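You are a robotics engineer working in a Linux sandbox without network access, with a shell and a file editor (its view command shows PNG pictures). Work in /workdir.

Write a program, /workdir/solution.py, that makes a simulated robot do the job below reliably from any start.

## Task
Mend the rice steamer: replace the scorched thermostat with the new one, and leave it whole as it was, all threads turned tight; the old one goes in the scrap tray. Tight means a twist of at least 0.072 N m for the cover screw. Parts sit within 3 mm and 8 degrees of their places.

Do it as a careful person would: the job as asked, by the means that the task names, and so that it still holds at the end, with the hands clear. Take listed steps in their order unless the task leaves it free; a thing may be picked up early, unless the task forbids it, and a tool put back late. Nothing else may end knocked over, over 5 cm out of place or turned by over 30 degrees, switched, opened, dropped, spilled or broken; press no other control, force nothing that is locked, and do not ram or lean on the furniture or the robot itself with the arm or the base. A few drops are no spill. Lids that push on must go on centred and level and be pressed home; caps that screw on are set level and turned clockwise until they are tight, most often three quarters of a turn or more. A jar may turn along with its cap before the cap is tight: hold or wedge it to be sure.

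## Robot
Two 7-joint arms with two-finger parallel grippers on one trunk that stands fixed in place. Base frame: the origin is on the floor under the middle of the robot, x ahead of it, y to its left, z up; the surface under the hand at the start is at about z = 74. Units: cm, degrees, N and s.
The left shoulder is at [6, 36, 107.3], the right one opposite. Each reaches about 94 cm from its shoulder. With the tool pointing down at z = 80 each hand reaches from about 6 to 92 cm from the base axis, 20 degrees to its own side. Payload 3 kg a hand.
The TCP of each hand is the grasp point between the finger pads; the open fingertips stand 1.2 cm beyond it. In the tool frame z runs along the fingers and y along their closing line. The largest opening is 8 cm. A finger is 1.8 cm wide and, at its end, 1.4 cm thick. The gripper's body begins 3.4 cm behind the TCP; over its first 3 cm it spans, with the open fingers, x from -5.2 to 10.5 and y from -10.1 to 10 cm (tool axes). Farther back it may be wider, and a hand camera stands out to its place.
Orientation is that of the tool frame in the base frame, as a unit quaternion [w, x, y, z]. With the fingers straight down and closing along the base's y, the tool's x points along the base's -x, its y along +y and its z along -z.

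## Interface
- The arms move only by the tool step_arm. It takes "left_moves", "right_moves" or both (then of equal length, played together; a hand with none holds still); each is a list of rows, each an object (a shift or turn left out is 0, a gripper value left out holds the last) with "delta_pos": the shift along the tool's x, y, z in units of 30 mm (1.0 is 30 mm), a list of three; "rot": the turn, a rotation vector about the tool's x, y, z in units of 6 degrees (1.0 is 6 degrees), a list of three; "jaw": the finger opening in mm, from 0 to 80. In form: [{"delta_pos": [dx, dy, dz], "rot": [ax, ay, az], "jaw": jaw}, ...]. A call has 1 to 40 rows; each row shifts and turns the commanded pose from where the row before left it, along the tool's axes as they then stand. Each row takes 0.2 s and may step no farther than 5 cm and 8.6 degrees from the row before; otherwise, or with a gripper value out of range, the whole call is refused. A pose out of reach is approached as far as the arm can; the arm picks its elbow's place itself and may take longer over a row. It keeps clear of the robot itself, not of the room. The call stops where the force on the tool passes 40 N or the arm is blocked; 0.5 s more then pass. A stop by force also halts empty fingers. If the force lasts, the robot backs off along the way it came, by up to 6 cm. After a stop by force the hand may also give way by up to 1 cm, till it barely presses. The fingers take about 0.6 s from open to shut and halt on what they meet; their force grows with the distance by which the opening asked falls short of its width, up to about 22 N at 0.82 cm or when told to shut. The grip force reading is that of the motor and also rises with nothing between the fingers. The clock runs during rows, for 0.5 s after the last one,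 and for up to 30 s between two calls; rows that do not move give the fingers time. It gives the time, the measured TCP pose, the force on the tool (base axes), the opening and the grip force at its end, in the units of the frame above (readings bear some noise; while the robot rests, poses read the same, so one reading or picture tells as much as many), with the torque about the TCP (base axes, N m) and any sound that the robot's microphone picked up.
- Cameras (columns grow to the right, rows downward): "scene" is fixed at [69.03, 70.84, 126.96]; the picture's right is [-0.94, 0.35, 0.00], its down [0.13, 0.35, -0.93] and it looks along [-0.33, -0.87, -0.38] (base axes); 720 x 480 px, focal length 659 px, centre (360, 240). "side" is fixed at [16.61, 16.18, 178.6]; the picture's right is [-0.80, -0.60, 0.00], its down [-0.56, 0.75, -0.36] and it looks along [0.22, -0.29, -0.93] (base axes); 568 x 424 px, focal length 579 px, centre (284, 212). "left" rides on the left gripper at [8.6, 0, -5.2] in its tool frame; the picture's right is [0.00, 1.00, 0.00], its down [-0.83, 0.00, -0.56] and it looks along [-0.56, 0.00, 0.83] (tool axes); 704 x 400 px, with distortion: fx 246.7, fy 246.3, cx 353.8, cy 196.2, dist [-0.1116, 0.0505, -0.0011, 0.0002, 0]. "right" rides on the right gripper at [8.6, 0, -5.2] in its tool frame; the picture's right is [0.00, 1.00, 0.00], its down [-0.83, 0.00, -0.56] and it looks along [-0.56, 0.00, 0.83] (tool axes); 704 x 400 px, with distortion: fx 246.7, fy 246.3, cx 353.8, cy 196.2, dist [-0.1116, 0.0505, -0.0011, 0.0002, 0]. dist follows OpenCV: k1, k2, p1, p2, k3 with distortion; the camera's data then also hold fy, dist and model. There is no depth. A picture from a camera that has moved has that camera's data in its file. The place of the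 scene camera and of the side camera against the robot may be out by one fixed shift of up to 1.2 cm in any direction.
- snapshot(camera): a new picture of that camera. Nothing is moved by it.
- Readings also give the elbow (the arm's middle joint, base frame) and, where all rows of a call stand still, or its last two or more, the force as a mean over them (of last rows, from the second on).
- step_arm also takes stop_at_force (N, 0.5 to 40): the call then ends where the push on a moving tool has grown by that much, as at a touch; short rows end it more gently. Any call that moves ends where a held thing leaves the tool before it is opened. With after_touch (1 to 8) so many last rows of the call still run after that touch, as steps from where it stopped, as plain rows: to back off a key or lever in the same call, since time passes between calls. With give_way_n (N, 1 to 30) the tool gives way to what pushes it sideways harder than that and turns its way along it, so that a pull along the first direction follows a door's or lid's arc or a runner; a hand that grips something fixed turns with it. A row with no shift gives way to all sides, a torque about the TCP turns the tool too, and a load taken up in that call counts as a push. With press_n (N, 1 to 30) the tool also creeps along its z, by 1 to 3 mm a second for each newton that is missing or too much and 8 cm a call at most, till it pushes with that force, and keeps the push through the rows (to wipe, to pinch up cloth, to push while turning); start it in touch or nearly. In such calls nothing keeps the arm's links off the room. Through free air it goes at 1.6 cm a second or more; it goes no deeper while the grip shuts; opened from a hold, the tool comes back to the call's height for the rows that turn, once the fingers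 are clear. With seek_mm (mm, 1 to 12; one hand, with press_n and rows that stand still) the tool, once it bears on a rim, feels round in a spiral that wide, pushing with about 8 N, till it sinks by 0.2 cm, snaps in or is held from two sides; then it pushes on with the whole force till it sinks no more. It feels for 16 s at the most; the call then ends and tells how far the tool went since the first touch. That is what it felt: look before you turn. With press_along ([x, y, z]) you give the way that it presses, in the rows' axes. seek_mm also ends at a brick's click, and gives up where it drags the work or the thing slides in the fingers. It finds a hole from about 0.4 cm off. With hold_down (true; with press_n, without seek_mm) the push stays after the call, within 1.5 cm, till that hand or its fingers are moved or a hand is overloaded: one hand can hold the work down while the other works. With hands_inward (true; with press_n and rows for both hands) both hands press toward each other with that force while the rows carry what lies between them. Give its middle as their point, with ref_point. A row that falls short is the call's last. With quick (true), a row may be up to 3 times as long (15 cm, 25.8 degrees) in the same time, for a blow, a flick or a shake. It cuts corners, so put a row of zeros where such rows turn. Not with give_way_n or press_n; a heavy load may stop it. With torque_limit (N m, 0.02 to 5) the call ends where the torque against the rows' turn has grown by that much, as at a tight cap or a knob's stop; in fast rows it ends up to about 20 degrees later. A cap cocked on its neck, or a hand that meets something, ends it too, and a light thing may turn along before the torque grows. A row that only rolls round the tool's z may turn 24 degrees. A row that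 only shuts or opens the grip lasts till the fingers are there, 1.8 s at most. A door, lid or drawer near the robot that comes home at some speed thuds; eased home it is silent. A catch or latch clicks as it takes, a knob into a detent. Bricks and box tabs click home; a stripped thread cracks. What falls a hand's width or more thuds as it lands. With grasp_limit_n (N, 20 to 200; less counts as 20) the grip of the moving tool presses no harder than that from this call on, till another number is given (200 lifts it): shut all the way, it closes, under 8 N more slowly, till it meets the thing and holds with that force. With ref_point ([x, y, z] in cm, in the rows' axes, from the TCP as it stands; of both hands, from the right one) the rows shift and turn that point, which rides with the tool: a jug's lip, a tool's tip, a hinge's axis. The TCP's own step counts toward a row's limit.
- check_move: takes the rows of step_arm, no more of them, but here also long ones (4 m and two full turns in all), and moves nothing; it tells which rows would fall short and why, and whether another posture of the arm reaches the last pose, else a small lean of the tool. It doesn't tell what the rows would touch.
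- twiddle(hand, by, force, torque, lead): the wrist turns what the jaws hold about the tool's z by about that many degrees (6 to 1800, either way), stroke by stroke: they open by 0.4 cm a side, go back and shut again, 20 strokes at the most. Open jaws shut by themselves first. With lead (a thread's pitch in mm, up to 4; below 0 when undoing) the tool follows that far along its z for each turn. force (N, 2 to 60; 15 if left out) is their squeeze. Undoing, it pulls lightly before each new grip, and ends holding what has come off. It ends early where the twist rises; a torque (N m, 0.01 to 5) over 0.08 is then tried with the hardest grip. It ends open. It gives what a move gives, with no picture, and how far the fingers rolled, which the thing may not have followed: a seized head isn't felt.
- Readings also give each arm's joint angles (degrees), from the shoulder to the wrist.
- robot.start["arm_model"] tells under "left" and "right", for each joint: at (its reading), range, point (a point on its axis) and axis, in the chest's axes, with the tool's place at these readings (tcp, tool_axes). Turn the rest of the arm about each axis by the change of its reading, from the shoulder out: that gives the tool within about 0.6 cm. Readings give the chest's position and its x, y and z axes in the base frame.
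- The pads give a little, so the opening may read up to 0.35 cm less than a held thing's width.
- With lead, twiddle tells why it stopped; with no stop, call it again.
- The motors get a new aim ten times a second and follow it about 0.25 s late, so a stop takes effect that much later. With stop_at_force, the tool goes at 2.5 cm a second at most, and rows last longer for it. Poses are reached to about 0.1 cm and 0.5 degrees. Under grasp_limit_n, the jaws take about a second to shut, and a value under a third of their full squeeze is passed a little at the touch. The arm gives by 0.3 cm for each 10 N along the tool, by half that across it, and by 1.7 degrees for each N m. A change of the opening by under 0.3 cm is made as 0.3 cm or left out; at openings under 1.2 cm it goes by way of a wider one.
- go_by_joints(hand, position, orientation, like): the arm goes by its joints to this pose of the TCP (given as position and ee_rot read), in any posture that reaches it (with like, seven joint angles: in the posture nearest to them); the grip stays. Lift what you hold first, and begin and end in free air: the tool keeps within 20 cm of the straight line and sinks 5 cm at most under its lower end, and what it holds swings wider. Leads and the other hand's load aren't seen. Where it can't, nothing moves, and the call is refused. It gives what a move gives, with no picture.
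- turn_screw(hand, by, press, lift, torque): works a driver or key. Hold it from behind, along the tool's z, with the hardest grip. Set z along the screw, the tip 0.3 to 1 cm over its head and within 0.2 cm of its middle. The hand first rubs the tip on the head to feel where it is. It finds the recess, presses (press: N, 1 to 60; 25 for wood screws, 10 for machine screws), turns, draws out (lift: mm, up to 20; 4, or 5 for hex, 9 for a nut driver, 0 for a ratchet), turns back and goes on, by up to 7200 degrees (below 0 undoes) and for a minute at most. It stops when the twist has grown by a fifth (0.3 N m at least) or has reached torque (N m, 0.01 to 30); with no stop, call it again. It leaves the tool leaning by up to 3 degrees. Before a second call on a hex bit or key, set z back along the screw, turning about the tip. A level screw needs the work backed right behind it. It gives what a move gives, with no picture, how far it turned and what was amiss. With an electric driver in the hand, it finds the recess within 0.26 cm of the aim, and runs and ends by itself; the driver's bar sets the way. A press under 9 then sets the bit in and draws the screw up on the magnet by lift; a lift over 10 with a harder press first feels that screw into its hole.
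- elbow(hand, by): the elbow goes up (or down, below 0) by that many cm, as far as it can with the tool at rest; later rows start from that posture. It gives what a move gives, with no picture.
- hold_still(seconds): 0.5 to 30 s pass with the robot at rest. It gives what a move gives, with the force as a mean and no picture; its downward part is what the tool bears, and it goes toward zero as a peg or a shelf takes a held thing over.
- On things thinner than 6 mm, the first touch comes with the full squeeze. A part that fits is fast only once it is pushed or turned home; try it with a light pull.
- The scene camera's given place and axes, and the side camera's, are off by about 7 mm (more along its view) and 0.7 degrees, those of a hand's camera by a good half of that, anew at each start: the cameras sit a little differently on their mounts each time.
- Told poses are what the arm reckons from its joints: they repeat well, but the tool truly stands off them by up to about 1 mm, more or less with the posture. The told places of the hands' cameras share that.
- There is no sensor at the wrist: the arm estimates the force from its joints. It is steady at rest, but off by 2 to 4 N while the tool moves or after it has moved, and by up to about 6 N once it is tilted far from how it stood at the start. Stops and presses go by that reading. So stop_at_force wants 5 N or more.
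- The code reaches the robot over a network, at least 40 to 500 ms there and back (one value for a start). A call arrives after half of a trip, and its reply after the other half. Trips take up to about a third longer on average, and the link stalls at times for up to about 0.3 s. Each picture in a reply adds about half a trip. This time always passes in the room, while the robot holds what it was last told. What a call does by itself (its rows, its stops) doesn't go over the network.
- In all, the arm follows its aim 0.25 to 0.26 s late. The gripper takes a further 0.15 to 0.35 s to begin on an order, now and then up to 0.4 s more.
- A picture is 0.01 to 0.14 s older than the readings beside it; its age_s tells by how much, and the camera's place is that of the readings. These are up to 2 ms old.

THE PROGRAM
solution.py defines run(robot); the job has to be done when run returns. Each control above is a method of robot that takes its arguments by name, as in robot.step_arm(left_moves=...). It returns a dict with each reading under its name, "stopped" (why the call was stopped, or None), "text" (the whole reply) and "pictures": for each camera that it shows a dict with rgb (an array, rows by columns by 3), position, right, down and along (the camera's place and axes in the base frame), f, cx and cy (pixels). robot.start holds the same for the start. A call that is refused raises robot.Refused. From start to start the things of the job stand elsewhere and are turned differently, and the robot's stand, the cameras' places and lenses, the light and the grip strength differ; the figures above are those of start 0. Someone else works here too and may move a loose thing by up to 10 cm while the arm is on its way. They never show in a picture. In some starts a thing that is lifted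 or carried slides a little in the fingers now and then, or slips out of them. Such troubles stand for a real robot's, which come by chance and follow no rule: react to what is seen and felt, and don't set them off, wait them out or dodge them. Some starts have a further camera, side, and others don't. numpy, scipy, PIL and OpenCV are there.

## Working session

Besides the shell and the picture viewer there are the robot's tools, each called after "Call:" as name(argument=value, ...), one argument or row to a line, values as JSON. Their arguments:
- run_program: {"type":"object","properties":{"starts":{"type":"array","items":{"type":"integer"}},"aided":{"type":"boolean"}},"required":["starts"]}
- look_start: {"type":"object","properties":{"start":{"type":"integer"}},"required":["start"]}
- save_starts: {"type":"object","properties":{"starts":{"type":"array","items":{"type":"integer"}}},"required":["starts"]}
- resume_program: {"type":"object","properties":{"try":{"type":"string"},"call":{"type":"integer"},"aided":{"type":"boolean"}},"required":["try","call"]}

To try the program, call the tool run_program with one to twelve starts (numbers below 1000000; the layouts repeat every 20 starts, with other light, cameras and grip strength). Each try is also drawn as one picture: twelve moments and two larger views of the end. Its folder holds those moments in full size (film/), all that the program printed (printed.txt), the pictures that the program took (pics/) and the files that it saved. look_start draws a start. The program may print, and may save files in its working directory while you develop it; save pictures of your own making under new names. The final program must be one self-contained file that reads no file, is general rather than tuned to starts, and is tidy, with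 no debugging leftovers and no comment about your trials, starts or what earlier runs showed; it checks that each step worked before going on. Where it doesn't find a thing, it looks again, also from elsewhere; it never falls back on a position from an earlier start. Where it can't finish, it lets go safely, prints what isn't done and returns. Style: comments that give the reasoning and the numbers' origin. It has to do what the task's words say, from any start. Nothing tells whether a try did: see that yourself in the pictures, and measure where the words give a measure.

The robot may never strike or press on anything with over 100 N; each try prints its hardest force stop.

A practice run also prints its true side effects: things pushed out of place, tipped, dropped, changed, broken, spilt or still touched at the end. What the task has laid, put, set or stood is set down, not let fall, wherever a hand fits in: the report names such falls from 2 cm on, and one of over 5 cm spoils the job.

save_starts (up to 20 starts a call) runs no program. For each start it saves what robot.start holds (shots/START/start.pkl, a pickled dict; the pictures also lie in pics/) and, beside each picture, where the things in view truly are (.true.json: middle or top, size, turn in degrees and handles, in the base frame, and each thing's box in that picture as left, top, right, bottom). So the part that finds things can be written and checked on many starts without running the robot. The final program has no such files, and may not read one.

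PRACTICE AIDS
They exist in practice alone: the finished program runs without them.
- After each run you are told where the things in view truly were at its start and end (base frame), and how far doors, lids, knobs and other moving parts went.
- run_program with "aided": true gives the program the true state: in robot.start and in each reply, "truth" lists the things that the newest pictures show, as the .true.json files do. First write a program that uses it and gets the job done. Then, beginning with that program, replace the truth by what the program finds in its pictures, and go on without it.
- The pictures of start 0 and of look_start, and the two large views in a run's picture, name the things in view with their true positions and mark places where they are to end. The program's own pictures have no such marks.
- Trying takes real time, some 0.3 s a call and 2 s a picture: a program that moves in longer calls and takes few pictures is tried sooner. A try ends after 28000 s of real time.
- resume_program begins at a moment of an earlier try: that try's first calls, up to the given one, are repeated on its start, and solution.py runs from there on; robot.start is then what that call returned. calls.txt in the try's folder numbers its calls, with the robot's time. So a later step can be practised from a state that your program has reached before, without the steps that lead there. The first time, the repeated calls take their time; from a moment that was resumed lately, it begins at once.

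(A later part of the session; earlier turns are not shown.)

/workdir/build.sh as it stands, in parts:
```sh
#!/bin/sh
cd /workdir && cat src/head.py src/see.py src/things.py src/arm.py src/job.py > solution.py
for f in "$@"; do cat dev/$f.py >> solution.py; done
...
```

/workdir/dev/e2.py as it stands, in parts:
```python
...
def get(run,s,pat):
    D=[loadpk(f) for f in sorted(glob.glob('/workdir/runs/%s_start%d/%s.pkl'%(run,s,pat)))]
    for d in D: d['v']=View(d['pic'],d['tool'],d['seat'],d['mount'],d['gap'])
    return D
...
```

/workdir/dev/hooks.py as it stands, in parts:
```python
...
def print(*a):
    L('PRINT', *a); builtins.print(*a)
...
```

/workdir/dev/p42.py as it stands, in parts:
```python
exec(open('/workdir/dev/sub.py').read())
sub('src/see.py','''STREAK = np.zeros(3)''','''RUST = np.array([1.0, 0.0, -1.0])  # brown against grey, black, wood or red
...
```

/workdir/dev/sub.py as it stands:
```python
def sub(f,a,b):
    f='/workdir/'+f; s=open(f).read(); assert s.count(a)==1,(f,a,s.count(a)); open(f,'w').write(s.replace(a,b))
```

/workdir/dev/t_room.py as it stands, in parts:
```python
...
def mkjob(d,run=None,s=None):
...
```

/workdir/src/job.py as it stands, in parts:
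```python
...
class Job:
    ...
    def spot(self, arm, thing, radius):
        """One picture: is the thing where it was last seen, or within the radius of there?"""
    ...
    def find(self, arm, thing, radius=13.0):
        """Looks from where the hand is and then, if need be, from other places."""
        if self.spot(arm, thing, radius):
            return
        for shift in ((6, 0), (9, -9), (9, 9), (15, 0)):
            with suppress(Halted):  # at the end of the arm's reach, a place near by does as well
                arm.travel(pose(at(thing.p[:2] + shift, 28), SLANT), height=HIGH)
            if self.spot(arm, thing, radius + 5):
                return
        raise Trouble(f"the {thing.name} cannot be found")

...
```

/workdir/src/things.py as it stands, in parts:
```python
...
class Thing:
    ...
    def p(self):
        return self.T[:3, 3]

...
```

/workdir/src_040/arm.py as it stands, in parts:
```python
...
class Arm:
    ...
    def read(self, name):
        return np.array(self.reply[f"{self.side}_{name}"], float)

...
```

```bash
cd /workdir && grep -v UNWIND runs/048_start162/log.txt | sed 's/ J\[.*E\[[^]]*\]//' | cut -c1-200 | head -42
```

```text
    0 STEP scrap_old [] floors 75.22 75.18
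  699     r scrap_old/travel n4 [47.92 13.13 22.  ] y-0.1 F [-1.  -0.7 -0.2] Tz 0.03 gap 0.0    
  701     r scrap_old/travel/move n6 [53.93 13.34 28.03] y0.2 F [-3.2 -1.8  0.6] Tz -0.17 gap 0.0    
  701    LOOK v001_r_scrap-old_spot drift 0.040
  701   SPOT old thermostat [47.89 13.14 10.  ] y57.8 l0.0 moved 0.17 [0.13, 0.09, 0.15, 0.08, 0.08, 0.12, 0.11, 0.19, 0.85, 0.22, 0.14, 0.23, 0.16] 1.6s scorch [48.4, 14.1, 87.1] y148.0 t90
  706     r scrap_old/pick/jaws n2 [53.93 13.34 28.04] y0.2 F [-3.2 -1.8  0.7] Tz -0.18 gap 5.24    
  708     r pick/hover/travel n6 [53.88 13.34 28.02] y60.2 F [-2.7 -1.8 -0.1] Tz -0.1 gap 5.24    
  710     r hover/travel/move n6 [47.9  13.1  21.99] y57.9 F [-2.  -1.2  0.6] Tz 0.03 gap 5.24    
  712     r hover/travel/move n3 [47.94 13.13 18.03] y57.9 F [-1.2 -1.9 -1.3] Tz 0.04 gap 5.24    
  712    LOOK v002_r_scrap-old_spot drift 0.094
  712   SPOT old thermostat [47.84 12.97 10.2 ] y55.0 l0.0 moved 0.18 [0.56, 0.55, 0.35, 0.5, 0.5, 0.23, 0.24] 0.9s scorch [48.4, 14.1, 87.1] y148.0 t90
  715     r lift/grasp/move n3 [47.82 12.99 14.95] y55.2 F [-1.7 -1.1  0. ] Tz 0.09 gap 5.24    
  716     r grasp/settle/move n3 [47.85 12.96 15.07] y54.7 F [-1.8 -1.2 -0.1] Tz 0.03 gap 5.24    
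  719     r lift/grasp/move n8 [47.85 13.03 12.43] y55.0 F [-2.2 -0.8 -0.4] Tz 0.1 gap 5.24    
  720     r grasp/settle/move n3 [47.91 12.95 12.56] y55.1 F [-1.9 -0.7 -0.8] Tz 0.0 gap 5.24    
  721     r grasp/close/jaws n2 [47.91 12.95 12.56] y55.1 F [-1.9 -0.8 -0.8] Tz 0.01 gap 3.81    
  723     r grasp/close/jaws n2 [47.9  12.97 12.56] y55.1 F [-2.2 -0.1 -0.8] Tz 0.0 gap 3.64    
  724     r lift/grasp/close n1 [47.9  12.97 12.56] y55.1 F [-2.1  0.2 -0.7] Tz 0.01 gap 3.64    
  725     r scrap_old/pick/lift n5 [47.82 12.95 13.33] y55.1 F [-1.8 -0.1 -0.9] Tz -0.08 gap 3.64  scorch [48.5, 14.0, 87.9] y145.0 t90  
  727     r pick/lift/move n5 [47.91 12.98 15.52] y55.1 F [-1.3 -0.9 -0.9] Tz -0.02 gap 3.64  scorch [48.5, 14.0, 90.1] y145.0 t90  
  729     r scrap_old/hover/travel n7 [47.88 12.96 22.07] y0.1 F [-2.6 -0.4 -0.8] Tz -0.09 gap 3.64  scorch [49.0, 13.0, 96.6] y90.0 t90  
  732     r hover/travel/move n9 [ 37.7  -12.04  21.88] y-0.5 F [-0.9 -0.4 -1.3] Tz 0.09 gap 3.64  scorch [38.9, -12.0, 96.4] y90.0 t90  
  734     r hover/travel/move n6 [ 38.02 -12.2    8.31] y-0.5 F [-1.4 -0.8 -0.4] Tz 0.05 gap 3.64  scorch [39.2, -12.1, 82.8] y90.0 t90  
  734    LOOK v003_r_scrap-old_spot drift 0.018
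  734   SPOT scrap tray [ 38.09 -12.13   0.  ] y-90.1 l0.0 moved 0.20 [0.8, 0.33, 0.36, 0.31, 0.55, 0.52, 0.21] 0.4s scrap  [37.8, -12.0, 76.6] y-90.0 t0
  736     r scrap_old/set_down/travel n4 [ 38.12 -12.05   8.3 ] y-0.5 F [-1.2 -1.  -0.3] Tz 0.08 gap 3.64  scorch [39.3, -12.0, 82.8] y90.0 t90  
  737     r set_down/travel/move n3 [ 38.09 -12.18   5.23] y0.1 F [-2.4  0.5 -1.4] Tz -0.03 gap 3.64  scorch [39.3, -12.1, 79.8] y90.0 t90  
  740     r scrap_old/set_down/touch n22 [ 38.07 -12.15   2.93] y0.1 F [-1.3  0.2  0.6] Tz 0.07 gap 3.64  scorch [39.2, -12.1, 77.5] y90.0 t90 STOP in row 1 the force on the tool changed by as much as
  742     r scrap_old/set_down/touch n11 [ 38.07 -12.15   2.93] y0.1 F [-1.5  0.   0.5] Tz 0.06 gap 3.64  scorch [39.2, -12.1, 77.5] y90.0 t90 STOP in row 3 the force on the tool changed by as much as
  743     r set_down/release/jaws n2 [ 38.07 -12.15   2.93] y0.1 F [-1.5  0.1  0. ] Tz 0.05 gap 5.24    
  745     r set_down/release/move n5 [ 38.07 -12.17   8.4 ] y0.1 F [-1.2  0.4  0.3] Tz -0.09 gap 5.24    
  745    LOOK v004_r_scrap-old_spot drift 0.016
  745   SPOT old thermostat [ 38.26 -12.24   0.4 ] y1.3 l0.0 moved 0.25 [0.67, 0.09, 0.29, 0.09, 0.22, 0.24, 0.24] 0.9s scorch [39.2, -12.1, 77.5] y90.0 t90
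  745    LOOK v005_r_scrap-old_spot drift 0.016
  745   SPOT scrap tray [ 38.04 -12.11   0.  ] y-90.2 l0.0 moved 0.05 [0.64, 0.37, 0.33, 0.11, 0.1, 0.34, 0.32] 0.4s scrap  [37.8, -12.0, 76.6] y-90.0 t0
  745 STEP put_in ['new thermostat'] floors 75.22 75.18
  748     r put_in/pick/jaws n2 [ 38.07 -12.16   8.4 ] y0.1 F [-1.1  0.5  0.5] Tz -0.1 gap 4.83    
  750     r pick/hover/travel n7 [ 38.05 -12.1   21.97] y0.1 F [-2.7 -0.9 -1.3] Tz -0.04 gap 4.83    
  752     r hover/travel/move n8 [57.39 -5.56 22.09] y-0.0 F [-2.3  0.  -0.5] Tz -0.12 gap 4.83    
  754     r hover/travel/move n6 [57.2  -5.34  7.93] y-0.1 F [-0.6 -0.4  0.2] Tz -0.03 gap 4.83    
  754    LOOK v006_r_put-in_spot drift 0.031
  754   SPOT new thermostat [57.28 -5.34  0.  ] y0.0 l0.0 moved 0.05 [0.93] 0.0s new th [57.2, -5.2, 77.1] y92.0 t0
```

```bash
cd /workdir && cat > dev/t_drv.py <<'EOF'
exec(open('/workdir/dev/t_room.py').read().split("if __name__")[0])
D=get('038',146,'v*_r_undo_spot')[-5:]; ims=[]
for d in D:
    j=mkjob(d); j.right.look=lambda: d['v']; j.right.load=None
    Q=[]; _f=fit
    def fit2(*a):
        o=_f(*a); Q.append(round(float(o[1]),2)); return o
    fit=fit2; p0=j.driver.p.copy(); ok=j.spot(j.right,j.driver,25); fit=_f
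    print(ok,p0,j.driver.p,Q[-6:],d['tool'][:3,3],tr(d,'driver')); ims.append(d['pic']['rgb'])
cv2.imwrite('/workdir/pics/drv.png',np.vstack([np.hstack(ims[:2]),np.hstack(ims[2:4])])[...,::-1])
# tray after set-down
qs=[]
for run in ('040','041'):
  for f in sorted(glob.glob('/workdir/runs/%s_start*'%run)):
    s=int(f.split('start')[1]); d=get(run,s,'v*_r_scrap-old_spot')[-1]
    if d['tool'][2,3]>12: continue
    j=mkjob(d); j.right.look=lambda: d['v']; j.right.load=None; Q=[]
    fit=fit2; p0=j.tray.p.copy(); ok=j.spot(j.right,j.tray,13); fit=_f; qs.append((max(Q),round(float(norm(j.tray.p-p0)),2)))
print(sorted(qs))
EOF
python3 dev/t_drv.py
```

```text
False [57.69 21.14  0.75] [57.69 21.14  0.75] [0.48, 0.24, 0.33, 0.41, 0.25, 0.24] [ 54.94 -30.91  27.94] {'name': 'stubby screwdriver', 'centre': [43.8, 24.3, 76.1], 'size': [9.5, 3.6, 3.3], 'yaw': 158.0, 'tilt': 154, 'foot_top_z': [72.9, 79.4], 'handles': [[46.2, 23.4, 76.8]]}
True [57.69 21.14  0.75] [39.45 26.36  0.83] [0.64, 0.21, 0.24, 0.64, 0.23, 0.09] [61.69 10.54 27.91] {'name': 'stubby screwdriver', 'centre': [43.8, 24.3, 76.1], 'size': [9.5, 3.6, 3.3], 'yaw': 158.0, 'tilt': 154, 'foot_top_z': [72.9, 79.4], 'handles': [[46.2, 23.4, 76.8]]}
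True [57.69 21.14  0.75] [39.45 26.34  0.84] [0.64, 0.22, 0.25, 0.09, 0.21, 0.65] [61.7  10.53 27.91] {'name': 'stubby screwdriver', 'centre': [43.8, 24.3, 76.1], 'size': [9.5, 3.6, 3.3], 'yaw': 158.0, 'tilt': 154, 'foot_top_z': [72.9, 79.4], 'handles': [[46.2, 23.4, 76.8]]}
True [57.69 21.14  0.75] [39.45 26.35  0.84] [0.64, 0.24, 0.23, 0.65, 0.24, 0.21] [61.72 10.54 27.83] {'name': 'stubby screwdriver', 'centre': [43.8, 24.3, 76.1], 'size': [9.5, 3.6, 3.3], 'yaw': 158.0, 'tilt': 154, 'foot_top_z': [72.9, 79.4], 'handles': [[46.2, 23.4, 76.8]]}
True [57.69 21.14  0.75] [39.44 26.34  0.84] [0.64, 0.22, 0.24, 0.65, 0.24, 0.65] [61.72 10.54 27.83] {'name': 'stubby screwdriver', 'centre': [43.8, 24.3, 76.1], 'size': [9.5, 3.6, 3.3], 'yaw': 158.0, 'tilt': 154, 'foot_top_z': [72.9, 79.4], 'handles': [[46.2, 23.4, 76.8]]}
[(0.5, 0.03), (0.51, 0.02), (0.51, 0.02), (0.52, 0.01), (0.52, 0.04), (0.55, 0.01), (0.55, 0.01), (0.57, 0.03), (0.59, 0.01), (0.59, 0.02), (0.6, 0.05), (0.62, 0.01), (0.62, 0.07), (0.63, 0.01), (0.63, 0.04), (0.64, 0.03), (0.66, 0.03), (0.66, 0.04), (0.67, 0.05), (0.68, 0.04), (0.69, 0.01), (0.69, 0.04), (0.72, 0.07)]
```

View /workdir/pics/drv.png

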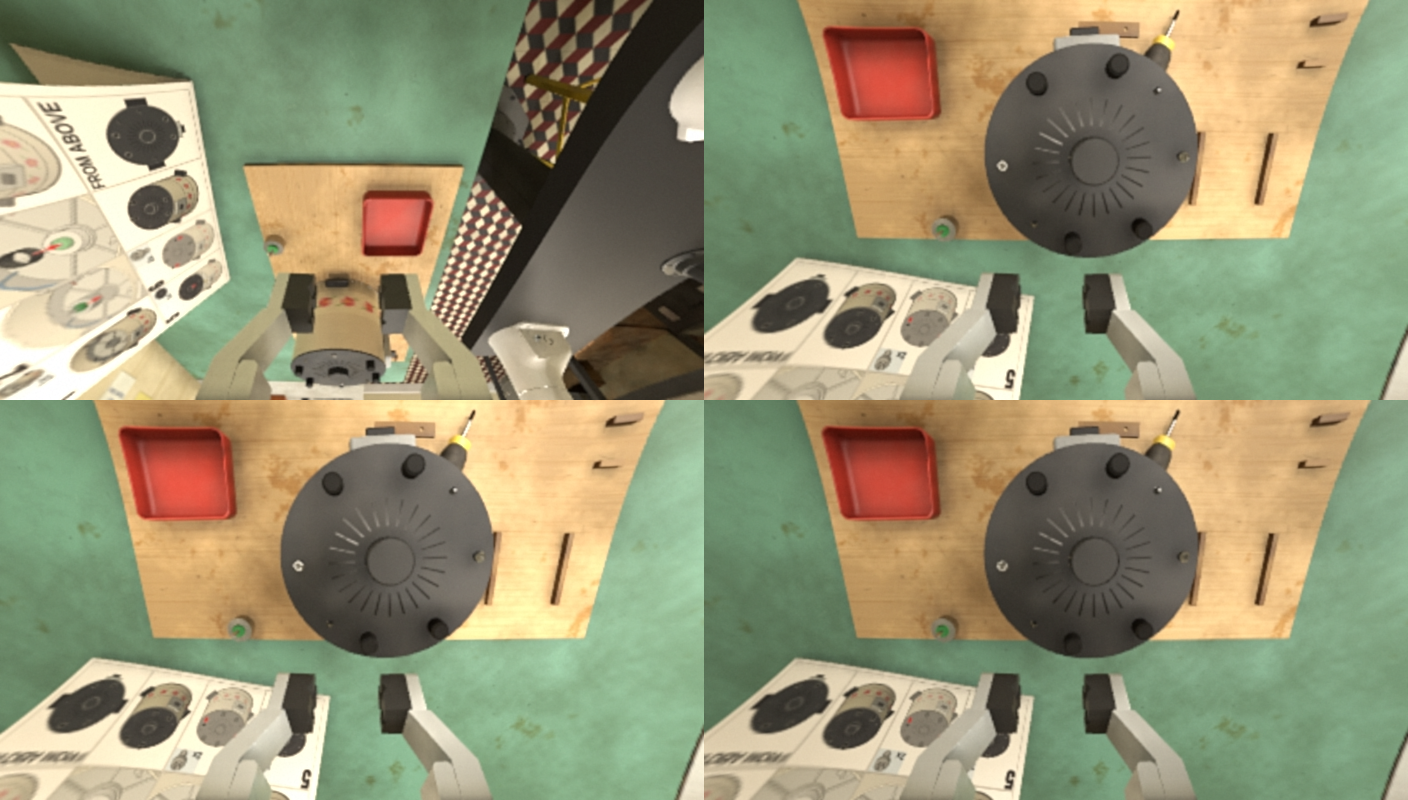

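```bash
cd /workdir && python3 - <<'EOF'
exec(open('/workdir/dev/sub.py').read())
sub('src/job.py','((6, 0), (9, -9), (9, 9), (15, 0))','((6, 0), (9, -9), (9, 9), (15, 0), (-6, 0))')
EOF
./build.sh hooks
```

```text
1339 solution.py
```

Call:
run_program(
  starts=[172,173,174,175,176,177,178,179,180,181,182,183],
  aided=true,
)

```text
start 172: the program ran to its end; ended at 1217 s after 680 calls; force stops 1, the hardest at 40 N; side effects: none; picture: runs/049_start172/film.png
truly, at the start (base frame, cm): new thermostat middle [66.1, -15.6, 77.1], turned -145.0 degrees; rice steamer bottom cover middle [57.8, 3.5, 90.7], turned -90.0 degrees; cover screw middle [57.8, 11.1, 89.9], turned -90.0 degrees; cover screw middle [57.8, -4.1, 89.9], turned -90.0 degrees; scrap top [47.8, -22.0, 75.6], turned -90.0 degrees; scrap tray middle [47.8, -22.0, 76.6], turned -90.0 degrees; upturned rice steamer middle [56.7, 3.5, 82.9], turned -90.0 degrees; stubby screwdriver middle [41.8, -5.0, 76.8], turned -90.0 degrees; rice steamer leaflet middle [85.3, -24.2, 87.3], turned -95.0 degrees; rice steamer job board middle [54.8, 3.5, 75.1], turned -90.0 degrees
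truly, at the end (base frame, cm): new thermostat middle [58.0, 3.2, 87.1], turned -146.0 degrees; rice steamer bottom cover middle [58.1, 3.3, 90.7], turned -90.0 degrees; cover screw middle [58.0, 10.9, 89.9], turned -113.0 degrees; cover screw middle [58.0, -4.3, 89.9], turned -125.0 degrees; scorched thermostat middle [48.1, -22.0, 77.5], turned -83.0 degrees; scrap top [47.8, -22.0, 75.6], turned -90.0 degrees; scrap tray middle [47.8, -22.0, 76.6], turned -90.0 degrees; rice steamer leaflet middle [85.3, -24.2, 87.3], turned -95.0 degrees; stubby screwdriver middle [41.9, -4.9, 76.8], turned -90.0 degrees; upturned rice steamer middle [57.0, 3.3, 82.9], turned -90.0 degrees; rice steamer job board middle [54.9, 3.5, 75.1], turned -90.0 degrees
The steamer is mended.

start 173: the program ran to its end; ended at 1365 s after 731 calls; force stops 0; side effects: none; picture: runs/049_start173/film.png
truly, at the start (base frame, cm): new thermostat middle [62.9, -12.9, 77.1], turned 127.0 degrees; rice steamer bottom cover middle [57.8, 8.5, 90.7], turned -90.0 degrees; cover screw middle [57.8, 16.1, 89.9], turned -90.0 degrees; cover screw middle [57.8, 0.9, 89.9], turned -90.0 degrees; scrap top [47.8, -17.0, 75.6], turned -90.0 degrees; scrap tray middle [47.8, -17.0, 76.6], turned -90.0 degrees; upturned rice steamer middle [56.7, 8.5, 82.9], turned -90.0 degrees; stubby screwdriver middle [41.8, 0.0, 76.8], turned -90.0 degrees; rice steamer job board middle [54.8, 8.5, 75.1], turned -90.0 degrees; rice steamer leaflet middle [87.0, -20.2, 87.3], turned -83.0 degrees
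truly, at the end (base frame, cm): new thermostat middle [58.0, 8.6, 87.1], turned 142.0 degrees; rice steamer bottom cover middle [58.1, 8.6, 90.7], turned -90.0 degrees; cover screw middle [58.1, 16.2, 89.9], turned -144.0 degrees; cover screw middle [57.9, 1.0, 89.9], turned -124.0 degrees; scorched thermostat middle [48.0, -16.9, 77.5], turned -89.0 degrees; scrap top [47.8, -17.0, 75.6], turned -90.0 degrees; scrap tray middle [47.8, -17.0, 76.6], turned -90.0 degrees; rice steamer leaflet middle [87.0, -20.2, 87.3], turned -83.0 degrees; upturned rice steamer middle [57.0, 8.6, 82.9], turned -90.0 degrees; stubby screwdriver middle [41.8, 0.3, 76.8], turned -92.0 degrees
The steamer is mended.

start 174: the program ran to its end; ended at 1297 s after 703 calls; force stops 0; side effects: none; picture: runs/049_start174/film.png
truly, at the start (base frame, cm): new thermostat middle [65.8, -10.8, 77.1], turned -66.0 degrees; rice steamer bottom cover middle [57.8, 8.5, 90.7], turned -90.0 degrees; cover screw middle [57.8, 16.1, 89.9], turned -90.0 degrees; cover screw middle [57.8, 0.9, 89.9], turned -90.0 degrees; scrap top [53.3, -15.5, 75.6], turned -177.0 degrees; scrap tray middle [53.3, -15.5, 76.6], turned -177.0 degrees; upturned rice steamer middle [56.7, 8.5, 82.9], turned -90.0 degrees; stubby screwdriver middle [41.8, 0.0, 76.8], turned -90.0 degrees; rice steamer job board middle [54.8, 8.5, 75.1], turned -90.0 degrees; rice steamer leaflet middle [88.2, -13.9, 87.3], turned -85.0 degrees
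truly, at the end (base frame, cm): new thermostat middle [58.1, 8.3, 87.1], turned -66.0 degrees; rice steamer bottom cover middle [58.0, 8.4, 90.7], turned -91.0 degrees; cover screw middle [58.1, 15.9, 89.9], turned 179.0 degrees; cover screw middle [58.0, 0.7, 89.9], turned -136.0 degrees; scorched thermostat middle [53.4, -15.4, 77.5], turned -132.0 degrees; scrap top [53.3, -15.5, 75.6], turned -177.0 degrees; scrap tray middle [53.3, -15.5, 76.6], turned -177.0 degrees; upturned rice steamer middle [57.0, 8.3, 82.9], turned -90.0 degrees; rice steamer leaflet middle [88.2, -13.9, 87.3], turned -85.0 degrees; stubby screwdriver middle [42.0, 0.1, 76.8], turned -90.0 degrees
The steamer is mended.

start 175: the program ran to its end; ended at 1314 s after 701 calls; force stops 0; side effects: none; picture: runs/049_start175/film.png
truly, at the start (base frame, cm): new thermostat middle [58.7, -15.7, 77.1], turned -111.0 degrees; rice steamer bottom cover middle [52.8, 3.5, 90.7], turned -90.0 degrees; cover screw middle [52.8, 11.1, 89.9], turned -90.0 degrees; cover screw middle [52.8, -4.1, 89.9], turned -90.0 degrees; scrap top [42.8, -22.0, 75.6], turned -90.0 degrees; upturned rice steamer middle [51.7, 3.5, 82.9], turned -90.0 degrees; scrap tray middle [42.8, -22.0, 76.6], turned -90.0 degrees; rice steamer job board middle [49.8, 3.5, 75.1], turned -90.0 degrees; stubby screwdriver middle [36.8, -5.0, 76.8], turned -90.0 degrees
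truly, at the end (base frame, cm): new thermostat middle [53.0, 3.5, 87.1], turned -97.0 degrees; rice steamer bottom cover middle [53.1, 3.4, 90.7], turned -90.0 degrees; cover screw middle [53.1, 11.0, 89.9], turned -114.0 degrees; cover screw middle [53.0, -4.2, 89.9], turned -131.0 degrees; scorched thermostat middle [43.1, -21.8, 77.5], turned -90.0 degrees; scrap top [42.8, -22.0, 75.6], turned -90.0 degrees; scrap tray middle [42.8, -22.0, 76.6], turned -90.0 degrees; rice steamer leaflet middle [84.9, -25.2, 87.3], turned -102.0 degrees; upturned rice steamer middle [52.0, 3.4, 82.9], turned -90.0 degrees; stubby screwdriver middle [36.9, -4.6, 76.8], turned -89.0 degrees
The steamer is mended.

start 176: the program ran to its end; ended at 696 s after 414 calls; force stops 0; side effects: none; picture: runs/049_start176/film.png
truly, at the start (base frame, cm): new thermostat middle [63.1, -8.9, 77.1], turned -118.0 degrees; rice steamer bottom cover middle [52.8, 8.5, 90.7], turned -90.0 degrees; cover screw middle [52.8, 16.1, 89.9], turned -90.0 degrees; cover screw middle [52.8, 0.9, 89.9], turned -90.0 degrees; scrap top [42.8, -17.0, 75.6], turned -90.0 degrees; rice steamer leaflet middle [82.4, -17.7, 87.3], turned -102.0 degrees; upturned rice steamer middle [51.7, 8.5, 82.9], turned -90.0 degrees; scrap tray middle [42.8, -17.0, 76.6], turned -90.0 degrees
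truly, at the end (base frame, cm): new thermostat middle [52.9, 8.3, 87.1], turned 155.0 degrees; thermostat spring middle [53.7, 24.3, 77.3], turned -129.0 degrees; switch lever middle [55.8, -23.6, 75.8], turned -90.0 degrees; rice steamer bottom cover middle [55.3, 32.0, 77.1], turned -90.0 degrees; cover screw middle [55.3, 24.4, 76.3], turned 134.0 degrees; scorched thermostat middle [43.0, -17.0, 77.5], turned -91.0 degrees; scrap top [42.8, -17.0, 75.6], turned -90.0 degrees; scrap tray middle [42.8, -17.0, 76.6], turned -90.0 degrees; rice steamer leaflet middle [82.4, -17.7, 87.3], turned -102.0 degrees; upturned rice steamer middle [51.8, 8.4, 82.9], turned -90.0 degrees
Trying again: the spring slipped out of the fingers.
Stopped: the spring cannot be found. Not done: put back the spring; put back the lever; put back the cover; tighten the first screw; tighten the second screw; put back the screwdriver.

start 177: the program ran to its end; ended at 1356 s after 717 calls; force stops 0; side effects: none; picture: runs/049_start177/film.png
truly, at the start (base frame, cm): new thermostat middle [56.2, -12.8, 77.1], turned -80.0 degrees; rice steamer bottom cover middle [52.8, 8.5, 90.7], turned -90.0 degrees; cover screw middle [52.8, 16.1, 89.9], turned -90.0 degrees; cover screw middle [52.8, 0.9, 89.9], turned -90.0 degrees; scrap top [42.8, -17.0, 75.6], turned -90.0 degrees; rice steamer leaflet middle [79.4, -20.7, 87.3], turned -94.0 degrees; scrap tray middle [42.8, -17.0, 76.6], turned -90.0 degrees; upturned rice steamer middle [51.7, 8.5, 82.9], turned -90.0 degrees
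truly, at the end (base frame, cm): new thermostat middle [53.0, 8.6, 87.1], turned -51.0 degrees; rice steamer bottom cover middle [53.0, 8.6, 90.7], turned -90.0 degrees; cover screw middle [53.0, 16.1, 89.9], turned -114.0 degrees; cover screw middle [52.9, 0.9, 89.9], turned -115.0 degrees; scorched thermostat middle [43.1, -16.8, 77.5], turned -90.0 degrees; scrap top [42.8, -17.0, 75.6], turned -90.0 degrees; scrap tray middle [42.8, -17.0, 76.6], turned -90.0 degrees; rice steamer leaflet middle [79.4, -20.7, 87.3], turned -94.0 degrees; upturned rice steamer middle [51.9, 8.6, 82.9], turned -90.0 degrees
Trying again: the old thermostat is not in the tray.
The steamer is mended.

start 178: the program ran to its end; ended at 1305 s after 722 calls; force stops 0; side effects: none; picture: runs/049_start178/film.png
truly, at the start (base frame, cm): new thermostat middle [67.5, -12.0, 77.1], turned 78.0 degrees; rice steamer bottom cover middle [57.8, 8.5, 90.7], turned -90.0 degrees; cover screw middle [57.8, 16.1, 89.9], turned -90.0 degrees; cover screw middle [57.8, 0.9, 89.9], turned -90.0 degrees; scrap top [47.8, -17.0, 75.6], turned -90.0 degrees; upturned rice steamer middle [56.7, 8.5, 82.9], turned -90.0 degrees; scrap tray middle [47.8, -17.0, 76.6], turned -90.0 degrees; rice steamer leaflet middle [88.5, -14.2, 87.3], turned -76.0 degrees; rice steamer job board middle [54.8, 8.5, 75.1], turned -90.0 degrees; stubby screwdriver middle [41.8, 0.0, 76.8], turned -90.0 degrees
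truly, at the end (base frame, cm): new thermostat middle [58.1, 8.1, 87.1], turned 78.0 degrees; rice steamer bottom cover middle [58.1, 8.2, 90.7], turned -90.0 degrees; cover screw middle [58.1, 15.8, 89.9], turned -142.0 degrees; cover screw middle [58.1, 0.6, 89.9], turned -27.0 degrees; scorched thermostat middle [48.1, -17.2, 77.5], turned -89.0 degrees; scrap top [47.8, -17.0, 75.6], turned -90.0 degrees; scrap tray middle [47.8, -17.0, 76.6], turned -90.0 degrees; rice steamer leaflet middle [88.5, -14.2, 87.3], turned -76.0 degrees; upturned rice steamer middle [57.0, 8.2, 82.9], turned -90.0 degrees; stubby screwdriver middle [41.8, 0.2, 76.8], turned -90.0 degrees
The steamer is mended.

start 179: the program ran to its end; ended at 1387 s after 850 calls; force stops 1, the hardest at 40 N; side effects: none; picture: runs/049_start179/film.png
truly, at the start (base frame, cm): new thermostat middle [55.7, -6.3, 77.1], turned -14.0 degrees; rice steamer bottom cover middle [47.8, 13.5, 90.7], turned -90.0 degrees; cover screw middle [47.8, 21.1, 89.9], turned -90.0 degrees; cover screw middle [47.8, 5.9, 89.9], turned -90.0 degrees; scrap top [37.8, -12.0, 75.6], turned -90.0 degrees; rice steamer leaflet middle [80.4, -8.7, 87.3], turned -90.0 degrees; upturned rice steamer middle [46.7, 13.5, 82.9], turned -90.0 degrees; scrap tray middle [37.8, -12.0, 76.6], turned -90.0 degrees; rice steamer job board middle [44.8, 13.5, 75.1], turned -90.0 degrees
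truly, at the end (base frame, cm): new thermostat middle [48.0, 13.4, 87.1], turned -13.0 degrees; rice steamer bottom cover middle [48.0, 13.4, 90.7], turned -90.0 degrees; cover screw middle [48.0, 21.0, 89.9], turned -103.0 degrees; cover screw middle [48.0, 5.8, 89.9], turned 122.0 degrees; scorched thermostat middle [38.1, -11.9, 77.5], turned -90.0 degrees; scrap top [37.8, -12.0, 75.6], turned -90.0 degrees; scrap tray middle [37.8, -12.0, 76.6], turned -90.0 degrees; upturned rice steamer middle [46.9, 13.4, 82.9], turned -90.0 degrees; rice steamer leaflet middle [80.4, -8.7, 87.3], turned -90.0 degrees; rice steamer job board middle [44.8, 13.5, 75.1], turned -90.0 degrees
Trying again: the left hand was stopped on its way.
The steamer is mended.

start 180: the program ran to its end; ended at 1269 s after 709 calls; force stops 0; side effects: none; picture: runs/049_start180/film.png
truly, at the start (base frame, cm): new thermostat middle [55.3, -11.5, 77.1], turned 156.0 degrees; rice steamer bottom cover middle [47.8, 8.5, 90.7], turned -90.0 degrees; cover screw middle [47.8, 16.1, 89.9], turned -90.0 degrees; cover screw middle [47.8, 0.9, 89.9], turned -90.0 degrees; scrap top [37.8, -17.0, 75.6], turned -90.0 degrees; rice steamer leaflet middle [75.2, -21.4, 87.3], turned -86.0 degrees; upturned rice steamer middle [46.7, 8.5, 82.9], turned -90.0 degrees; rice steamer job board middle [44.8, 8.5, 75.1], turned -90.0 degrees
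truly, at the end (base frame, cm): rice steamer bottom cover middle [48.0, 8.3, 90.7], turned -90.0 degrees; cover screw middle [48.0, 0.8, 89.9], turned -35.0 degrees; scorched thermostat middle [38.1, -16.9, 77.5], turned -97.0 degrees; scrap top [37.8, -17.0, 75.6], turned -90.0 degrees; rice steamer leaflet middle [75.2, -21.4, 87.3], turned -86.0 degrees; scrap tray middle [37.8, -17.0, 76.6], turned -90.0 degrees; upturned rice steamer middle [46.9, 8.4, 82.9], turned -90.0 degrees
Trying again: the lever slipped out of the fingers.
The steamer is mended.

start 181: the program ran to its end; ended at 649 s after 334 calls; force stops 0; side effects: none; picture: runs/049_start181/film.png
truly, at the start (base frame, cm): new thermostat middle [61.1, -8.1, 77.1], turned 111.0 degrees; rice steamer bottom cover middle [57.8, 8.5, 90.7], turned -90.0 degrees; cover screw middle [57.8, 16.1, 89.9], turned -90.0 degrees; cover screw middle [57.8, 0.9, 89.9], turned -90.0 degrees; scrap top [47.8, -17.0, 75.6], turned -90.0 degrees; scrap tray middle [47.8, -17.0, 76.6], turned -90.0 degrees; stubby screwdriver middle [41.8, 0.0, 76.8], turned -90.0 degrees; upturned rice steamer middle [56.7, 8.5, 82.9], turned -90.0 degrees; rice steamer job board middle [54.8, 8.5, 75.1], turned -90.0 degrees
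truly, at the end (base frame, cm): new thermostat middle [61.1, -8.1, 77.1], turned 111.0 degrees; thermostat spring middle [58.0, 8.4, 87.6], turned -90.0 degrees; switch lever middle [54.7, 8.4, 88.8], turned -90.0 degrees; rice steamer bottom cover middle [58.5, 30.3, 76.1], turned 81.0 degrees; scorched thermostat middle [58.0, 8.4, 87.1], turned -90.0 degrees; scrap top [47.8, -17.0, 75.6], turned -90.0 degrees; scrap tray middle [47.8, -17.0, 76.6], turned -90.0 degrees; rice steamer leaflet middle [88.4, -17.2, 87.3], turned -95.0 degrees; upturned rice steamer middle [56.9, 8.4, 82.9], turned -90.0 degrees; stubby screwdriver middle [41.9, 0.1, 76.8], turned -90.0 degrees
Trying again: the cover slipped out of the fingers.
Stopped: the cover cannot be found. Not done: take off the cover; take out the lever; take out the spring; put the old thermostat in the tray; seat the new thermostat; put back the spring; put back the lever; put back the cover; tighten the first screw; tighten the second screw; put back the screwdriver.

start 182: the program ran to its end; ended at 1351 s after 694 calls; force stops 0; side effects: none; picture: runs/049_start182/film.png
truly, at the start (base frame, cm): new thermostat middle [57.2, -5.2, 77.1], turned 92.0 degrees; rice steamer bottom cover middle [47.8, 13.5, 90.7], turned -90.0 degrees; cover screw middle [47.8, 21.1, 89.9], turned -90.0 degrees; cover screw middle [47.8, 5.9, 89.9], turned -90.0 degrees; scrap top [37.8, -12.0, 75.6], turned -90.0 degrees; upturned rice steamer middle [46.7, 13.5, 82.9], turned -90.0 degrees; rice steamer job board middle [44.8, 13.5, 75.1], turned -90.0 degrees; rice steamer leaflet middle [79.6, -13.9, 87.3], turned -99.0 degrees; stubby screwdriver middle [31.8, 5.0, 76.8],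 turned -90.0 degrees
truly, at the end (base frame, cm): new thermostat middle [48.0, 13.4, 87.1], turned 92.0 degrees; rice steamer bottom cover middle [48.1, 13.3, 90.7], turned -90.0 degrees; cover screw middle [48.1, 20.9, 89.9], turned -90.0 degrees; cover screw middle [48.0, 5.7, 89.9], turned -117.0 degrees; scorched thermostat middle [38.0, -11.9, 77.5], turned -90.0 degrees; scrap top [37.8, -12.0, 75.6], turned -90.0 degrees; rice steamer leaflet middle [79.6, -13.9, 87.3], turned -99.0 degrees; scrap tray middle [37.8, -12.0, 76.6], turned -90.0 degrees; upturned rice steamer middle [47.0, 13.3, 82.9], turned -90.0 degrees; rice steamer job board middle [44.9, 13.5, 75.1], turned -90.0 degrees
The steamer is mended.

start 183: the program ran to its end; ended at 146 s after 95 calls; force stops 0; side effects: none; picture: runs/049_start183/film.png
truly, at the start (base frame, cm): new thermostat middle [66.2, -14.9, 77.1], turned 36.0 degrees; rice steamer bottom cover middle [57.8, 3.5, 90.7], turned -90.0 degrees; cover screw middle [57.8, 11.1, 89.9], turned -90.0 degrees; cover screw middle [57.8, -4.1, 89.9], turned -90.0 degrees; scrap top [47.8, -22.0, 75.6], turned -90.0 degrees; scrap tray middle [47.8, -22.0, 76.6], turned -90.0 degrees; stubby screwdriver middle [41.8, -5.0, 76.8], turned -90.0 degrees; upturned rice steamer middle [56.7, 3.5, 82.9], turned -90.0 degrees; rice steamer job board middle [54.8, 3.5, 75.1], turned -90.0 degrees; rice steamer leaflet middle [85.5, -24.0, 87.3], turned -94.0 degrees
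truly, at the end (base frame, cm): new thermostat middle [66.2, -14.9, 77.1], turned 36.0 degrees; rice steamer bottom cover middle [57.8, 3.5, 90.7], turned -90.0 degrees; cover screw middle [57.8, 11.1, 89.9], turned -90.0 degrees; cover screw middle [57.8, -4.1, 89.9], turned -90.0 degrees; scrap top [47.8, -22.0, 75.6], turned -90.0 degrees; scrap tray middle [47.8, -22.0, 76.6], turned -90.0 degrees; rice steamer leaflet middle [85.5, -24.0, 87.3], turned -94.0 degrees; upturned rice steamer middle [56.7, 3.5, 82.9], turned -90.0 degrees; rice steamer job board middle [54.8, 3.5, 75.1], turned -90.0 degrees
Trying again: the screwdriver slipped out of the fingers.
Stopped: there is no room for a hand at the screwdriver. Not done: undo the first screw; undo the second screw; lay the screwdriver down; take off the cover; take out the lever; take out the spring; put the old thermostat in the tray; seat the new thermostat; put back the spring; put back the lever; put back the cover; tighten the first screw; tighten the second screw; put back the screwdriver.
```

```bash
cd /workdir && f() { grep -v UNWIND runs/049_start$1/log.txt | sed 's/ J\[.*E\[[^]]*\]//' | grep -B$3 -A$4 "$2" | cut -c1-230; }; for s in 176 181 183; do echo "=== $s"; f $s "held thing left" 4 26 | grep -v "find/travel\|LOOK"; done
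```

```text
=== 176
  663     l put_back_spring/pick n2 [55.02 43.93 28.03] y0.2 F [ 0.6 -3.  -1.6] Tz -0.28 gap 2.4  spring [55.1, 43.9, 102.5] y-90.0 t0  
  665     r make_way/park/travel n6 [52.75  8.26 27.  ] y-0.2 F [-1.3  0.9  0.6] Tz 0.09 gap 4.75    
  668     r park/travel/move n12 [ 55.02 -31.05  28.01] y-0.2 F [ 0.   0.1 -0.2] Tz 0.05 gap 4.75    
  670     l put_back_spring/hover/travel n4 [55.03 43.91 28.03] y0.2 F [-0.6 -1.1 -0.6] Tz -0.26 gap 2.4  spring [55.2, 43.9, 102.5] y-90.0 t0  
  671     l hover/travel/move n12 [53.31 20.42 24.12] y-0.2 F [ 0.4 -0.3 -2.4] Tz -0.16 gap 1.81   STOP in row 7 the held thing left the tool; the commanded pose is now the measured  EXTRA heard: thud
  671 PRINT Trying again: the spring slipped out of the fingers.
  673     l put_back_spring/pick/jaws n2 [53.34 20.42 24.1 ] y-0.3 F [ 1.5 -1.9 -1.3] Tz -0.17 gap 4.21    
  673   MISS spring [53.38 20.43  0.  ] y-0.2 l0.0 moved 0.00 [0.0, 0.61, 0.01, 0.0, 0.09, 0.61, 0.19, 0.67, 0.25, 0.25, 0.28, 0.55, 0.18, 0.17, 0.33, 0.31, 0.33, 0.25, 0.21, 0.39, 0.42, 0.21, 0.14, 0.17, 0.27, 0.29, 0.2, 0.5, 0.5
  677   MISS spring [53.38 20.43  0.  ] y-0.2 l0.0 moved 0.00 [0.04, 0.65, 0.0, 0.0, 0.59, 0.72, 0.71, 0.31, 0.24, 0.37, 0.21, 0.22, 0.25, 0.26, 0.21, 0.2, 0.44, 0.32, 0.25, 0.28, 0.35, 0.4, 0.26, 0.3, 0.3, 0.28, 0.26, 0.65, 0.2] 
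  680   MISS spring [53.38 20.43  0.  ] y-0.2 l0.0 moved 0.00 [0.29, 0.19, 0.48, 0.29, 0.38, 0.21, 0.19, 0.32, 0.19, 0.27, 0.25, 0.18, 0.27, 0.37, 0.53, 0.21, 0.29, 0.28, 0.26, 0.23, 0.32, 0.23, 0.39, 0.39, 0.29, 0.24, 0.26, 0.37,
  684   MISS spring [53.38 20.43  0.  ] y-0.2 l0.0 moved 0.00 [0.0, 0.07, 0.0, 0.0, 0.68, 0.35, 0.65, 0.31, 0.68, 0.24, 0.22, 0.2, 0.24, 0.35, 0.26, 0.28, 0.3, 0.2, 0.22, 0.36, 0.47, 0.34, 0.17, 0.28, 0.53, 0.36, 0.53, 0.27, 0.59]
  688   MISS spring [53.38 20.43  0.  ] y-0.2 l0.0 moved 0.00 [0.65, 0.65, 0.0, 0.0, 0.65, 0.7, 0.65, 0.31, 0.32, 0.3, 0.42, 0.18, 0.29, 0.2, 0.29, 0.18, 0.26, 0.3, 0.23, 0.22, 0.2, 0.47, 0.5, 0.27, 0.38, 0.21, 0.45, 0.33, 0.45] 0
  692   MISS spring [53.38 20.43  0.  ] y-0.2 l0.0 moved 0.00 [0.0, 0.77, 0.0, 0.0, 0.77, 0.57, 0.35, 0.26, 0.77, 0.59, 0.29, 0.33, 0.24, 0.16, 0.15, 0.81, 0.28, 0.22, 0.22, 0.0, 0.33, 0.5, 0.28, 0.59, 0.15, 0.75, 0.33, 0.59, 0.2]
  692 PRINT Stopped: the spring cannot be found. Not done: put back the spring; put back the lever; put back the cover; tighten the first screw; tighten the second screw; put back the screwdriver.
  694     l clear_hands/park/travel n4 [47.4  20.51 28.04] y-0.0 F [ 0.7 -0.3  0. ] Tz -0.29 gap 4.21    
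=== 181
  596     l lift/grasp/close n1 [57.96  8.27 16.31] y0.3 F [ 1.2 -0.6 -0.3] Tz 0.15 gap 3.91    
  598     l take_off_cover/pick/lift n5 [57.91  8.3  17.14] y0.5 F [ 0.9  1.3 -2.9] Tz 0.02 gap 3.91  bottom [57.9, 8.3, 91.5] y-90.0 t0  
  600     l pick/lift/move n5 [57.99  8.21 19.33] y0.5 F [ 0.7 -0.2 -2.5] Tz -0.01 gap 3.91  bottom [58.0, 8.3, 93.7] y-90.0 t0  
  602     l set_aside/set_down/travel n4 [58.08  8.21 22.  ] y-0.2 F [ 1.8 -0.5 -2.6] Tz 0.03 gap 3.91  bottom [58.1, 8.2, 96.4] y-90.0 t0  
  603     l set_down/travel/move n8 [59.63 25.28 21.91] y-0.3 F [ 1.5 -1.1  0.5] Tz -0.03 gap 0.0   STOP in row 5 the held thing left the tool; the commanded pose is now the measured  EXTRA heard: thud, thud
  603 PRINT Trying again: the cover slipped out of the fingers.
  605     l take_off_cover/pick/jaws n2 [59.63 25.31 21.9 ] y-0.3 F [ 1.6 -0.5 -0.6] Tz 0.01 gap 5.58    
  605   MISS cover [59.6  25.28  1.3 ] y-0.3 l0.0 moved 0.00 [0.04, 0.05, 0.04, 0.05, 0.05, 0.04, 0.05, 0.05, 0.05, 0.05, 0.05, 0.04, 0.05, 0.39, 0.38, 0.38, 0.38, 0.38, 0.38] 3.2s bottom [58.5, 30.3, 76.1] y81.0 t180
  612   MISS cover [59.6  25.28  1.3 ] y-0.3 l0.0 moved 0.00 [0.04, 0.06, 0.05, 0.05, 0.04, 0.05, 0.05, 0.03, 0.03, 0.04, 0.06, 0.04, 0.04, 0.34, 0.34, 0.34, 0.34, 0.34, 0.34] 3.3s bottom [58.5, 30.3, 76.1] y81.0 t180
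  620   MISS cover [59.6  25.28  1.3 ] y-0.3 l0.0 moved 0.00 [0.04, 0.04, 0.05, 0.05, 0.07, 0.04, 0.04, 0.04, 0.04, 0.04, 0.04, 0.04, 0.04, 0.24, 0.22, 0.23, 0.24, 0.24, 0.24] 3.3s bottom [58.5, 30.3, 76.1] y81.0 t180
  627   MISS cover [59.6  25.28  1.3 ] y-0.3 l0.0 moved 0.00 [0.04, 0.05, 0.06, 0.05, 0.04, 0.03, 0.05, 0.05, 0.04, 0.04, 0.04, 0.05, 0.06, 0.37, 0.37, 0.37, 0.36, 0.36, 0.36] 3.2s bottom [58.5, 30.3, 76.1] y81.0 t180
  634   MISS cover [59.6  25.28  1.3 ] y-0.3 l0.0 moved 0.00 [0.04, 0.05, 0.07, 0.07, 0.06, 0.05, 0.06, 0.06, 0.05, 0.03, 0.05, 0.05, 0.05, 0.28, 0.28, 0.28, 0.28, 0.28, 0.28] 3.3s bottom [58.5, 30.3, 76.1] y81.0 t180
  642   MISS cover [59.6  25.28  1.3 ] y-0.3 l0.0 moved 0.00 [0.04, 0.05, 0.05, 0.05, 0.05, 0.05, 0.05, 0.04, 0.05, 0.05, 0.05, 0.04, 0.05, 0.35, 0.35, 0.35, 0.34, 0.34, 0.35] 3.3s bottom [58.5, 30.3, 76.1] y81.0 t180
  642 PRINT Stopped: the cover cannot be found. Not done: take off the cover; take out the lever; take out the spring; put the old thermostat in the tray; seat the new thermostat; put back the spring; put back the lever; put back 
  647     l clear_hands/park/travel n4 [53.58 25.22 28.05] y0.0 F [ 0.   0.3 -0.5] Tz 0.07 gap 5.58    
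=== 183
  133     r lift/grasp/close n1 [41.66 -7.79  1.4 ] y89.5 F [ 0.2 -2.   0.4] Tz 0.03 gap 0.56    
  134     r fetch_driver/pick/lift n5 [41.69 -7.81  2.23] y89.5 F [-0.6 -1.9 -1.5] Tz -0.05 gap 0.56    
  136     r pick/lift/move n5 [41.64 -7.79  4.34] y89.5 F [-1.4 -0.4 -1. ] Tz -0.12 gap 0.56    
  138     r fetch_driver/hand_over/travel n9 [41.54 -7.83 27.01] y90.0 F [-1.4 -0.6 -0.9] Tz 0.06 gap 0.56    
  140     r hand_over/travel/move n7 [44.24 -1.84 30.07] y90.5 F [-0.7 -1.  -0.3] Tz 0.06 gap 0.0   STOP in row 4 the held thing left the tool; the commanded pose is now the measured  EXTRA heard: thud
  140 PRINT Trying again: the screwdriver slipped out of the fingers.
  141     r fetch_driver/pick/jaws n2 [44.24 -1.81 30.05] y90.3 F [-1.  -0.6 -0.1] Tz -0.01 gap 2.6    
  141   SPOT screwdriver [41.55 12.85  0.77] y34.1 l7.0 moved 16.14 [0.04, 0.0, 0.0, 0.0, 0.04, 0.04, 0.0, 0.55, 0.41, 0.4, 0.37, 0.53, 0.39] 1.0s driver [38.0, 10.2, 76.1] y16.0 t172
  141 PRINT Stopped: there is no room for a hand at the screwdriver. Not done: undo the first screw; undo the second screw; lay the screwdriver down; take off the cover; take out the lever; take out the spring; put the old thermos
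  144     r clear_hands/park/travel n4 [44.24 -1.81 30.05] y90.3 F [-1.1 -0.7 -0.1] Tz 0.01 gap 2.6    
  146     r park/travel/move n10 [ 55.01 -30.98  27.97] y90.4 F [-0.3 -0.4  0.4] Tz -0.04 gap 2.6    
  146 END elbow 4.5
```

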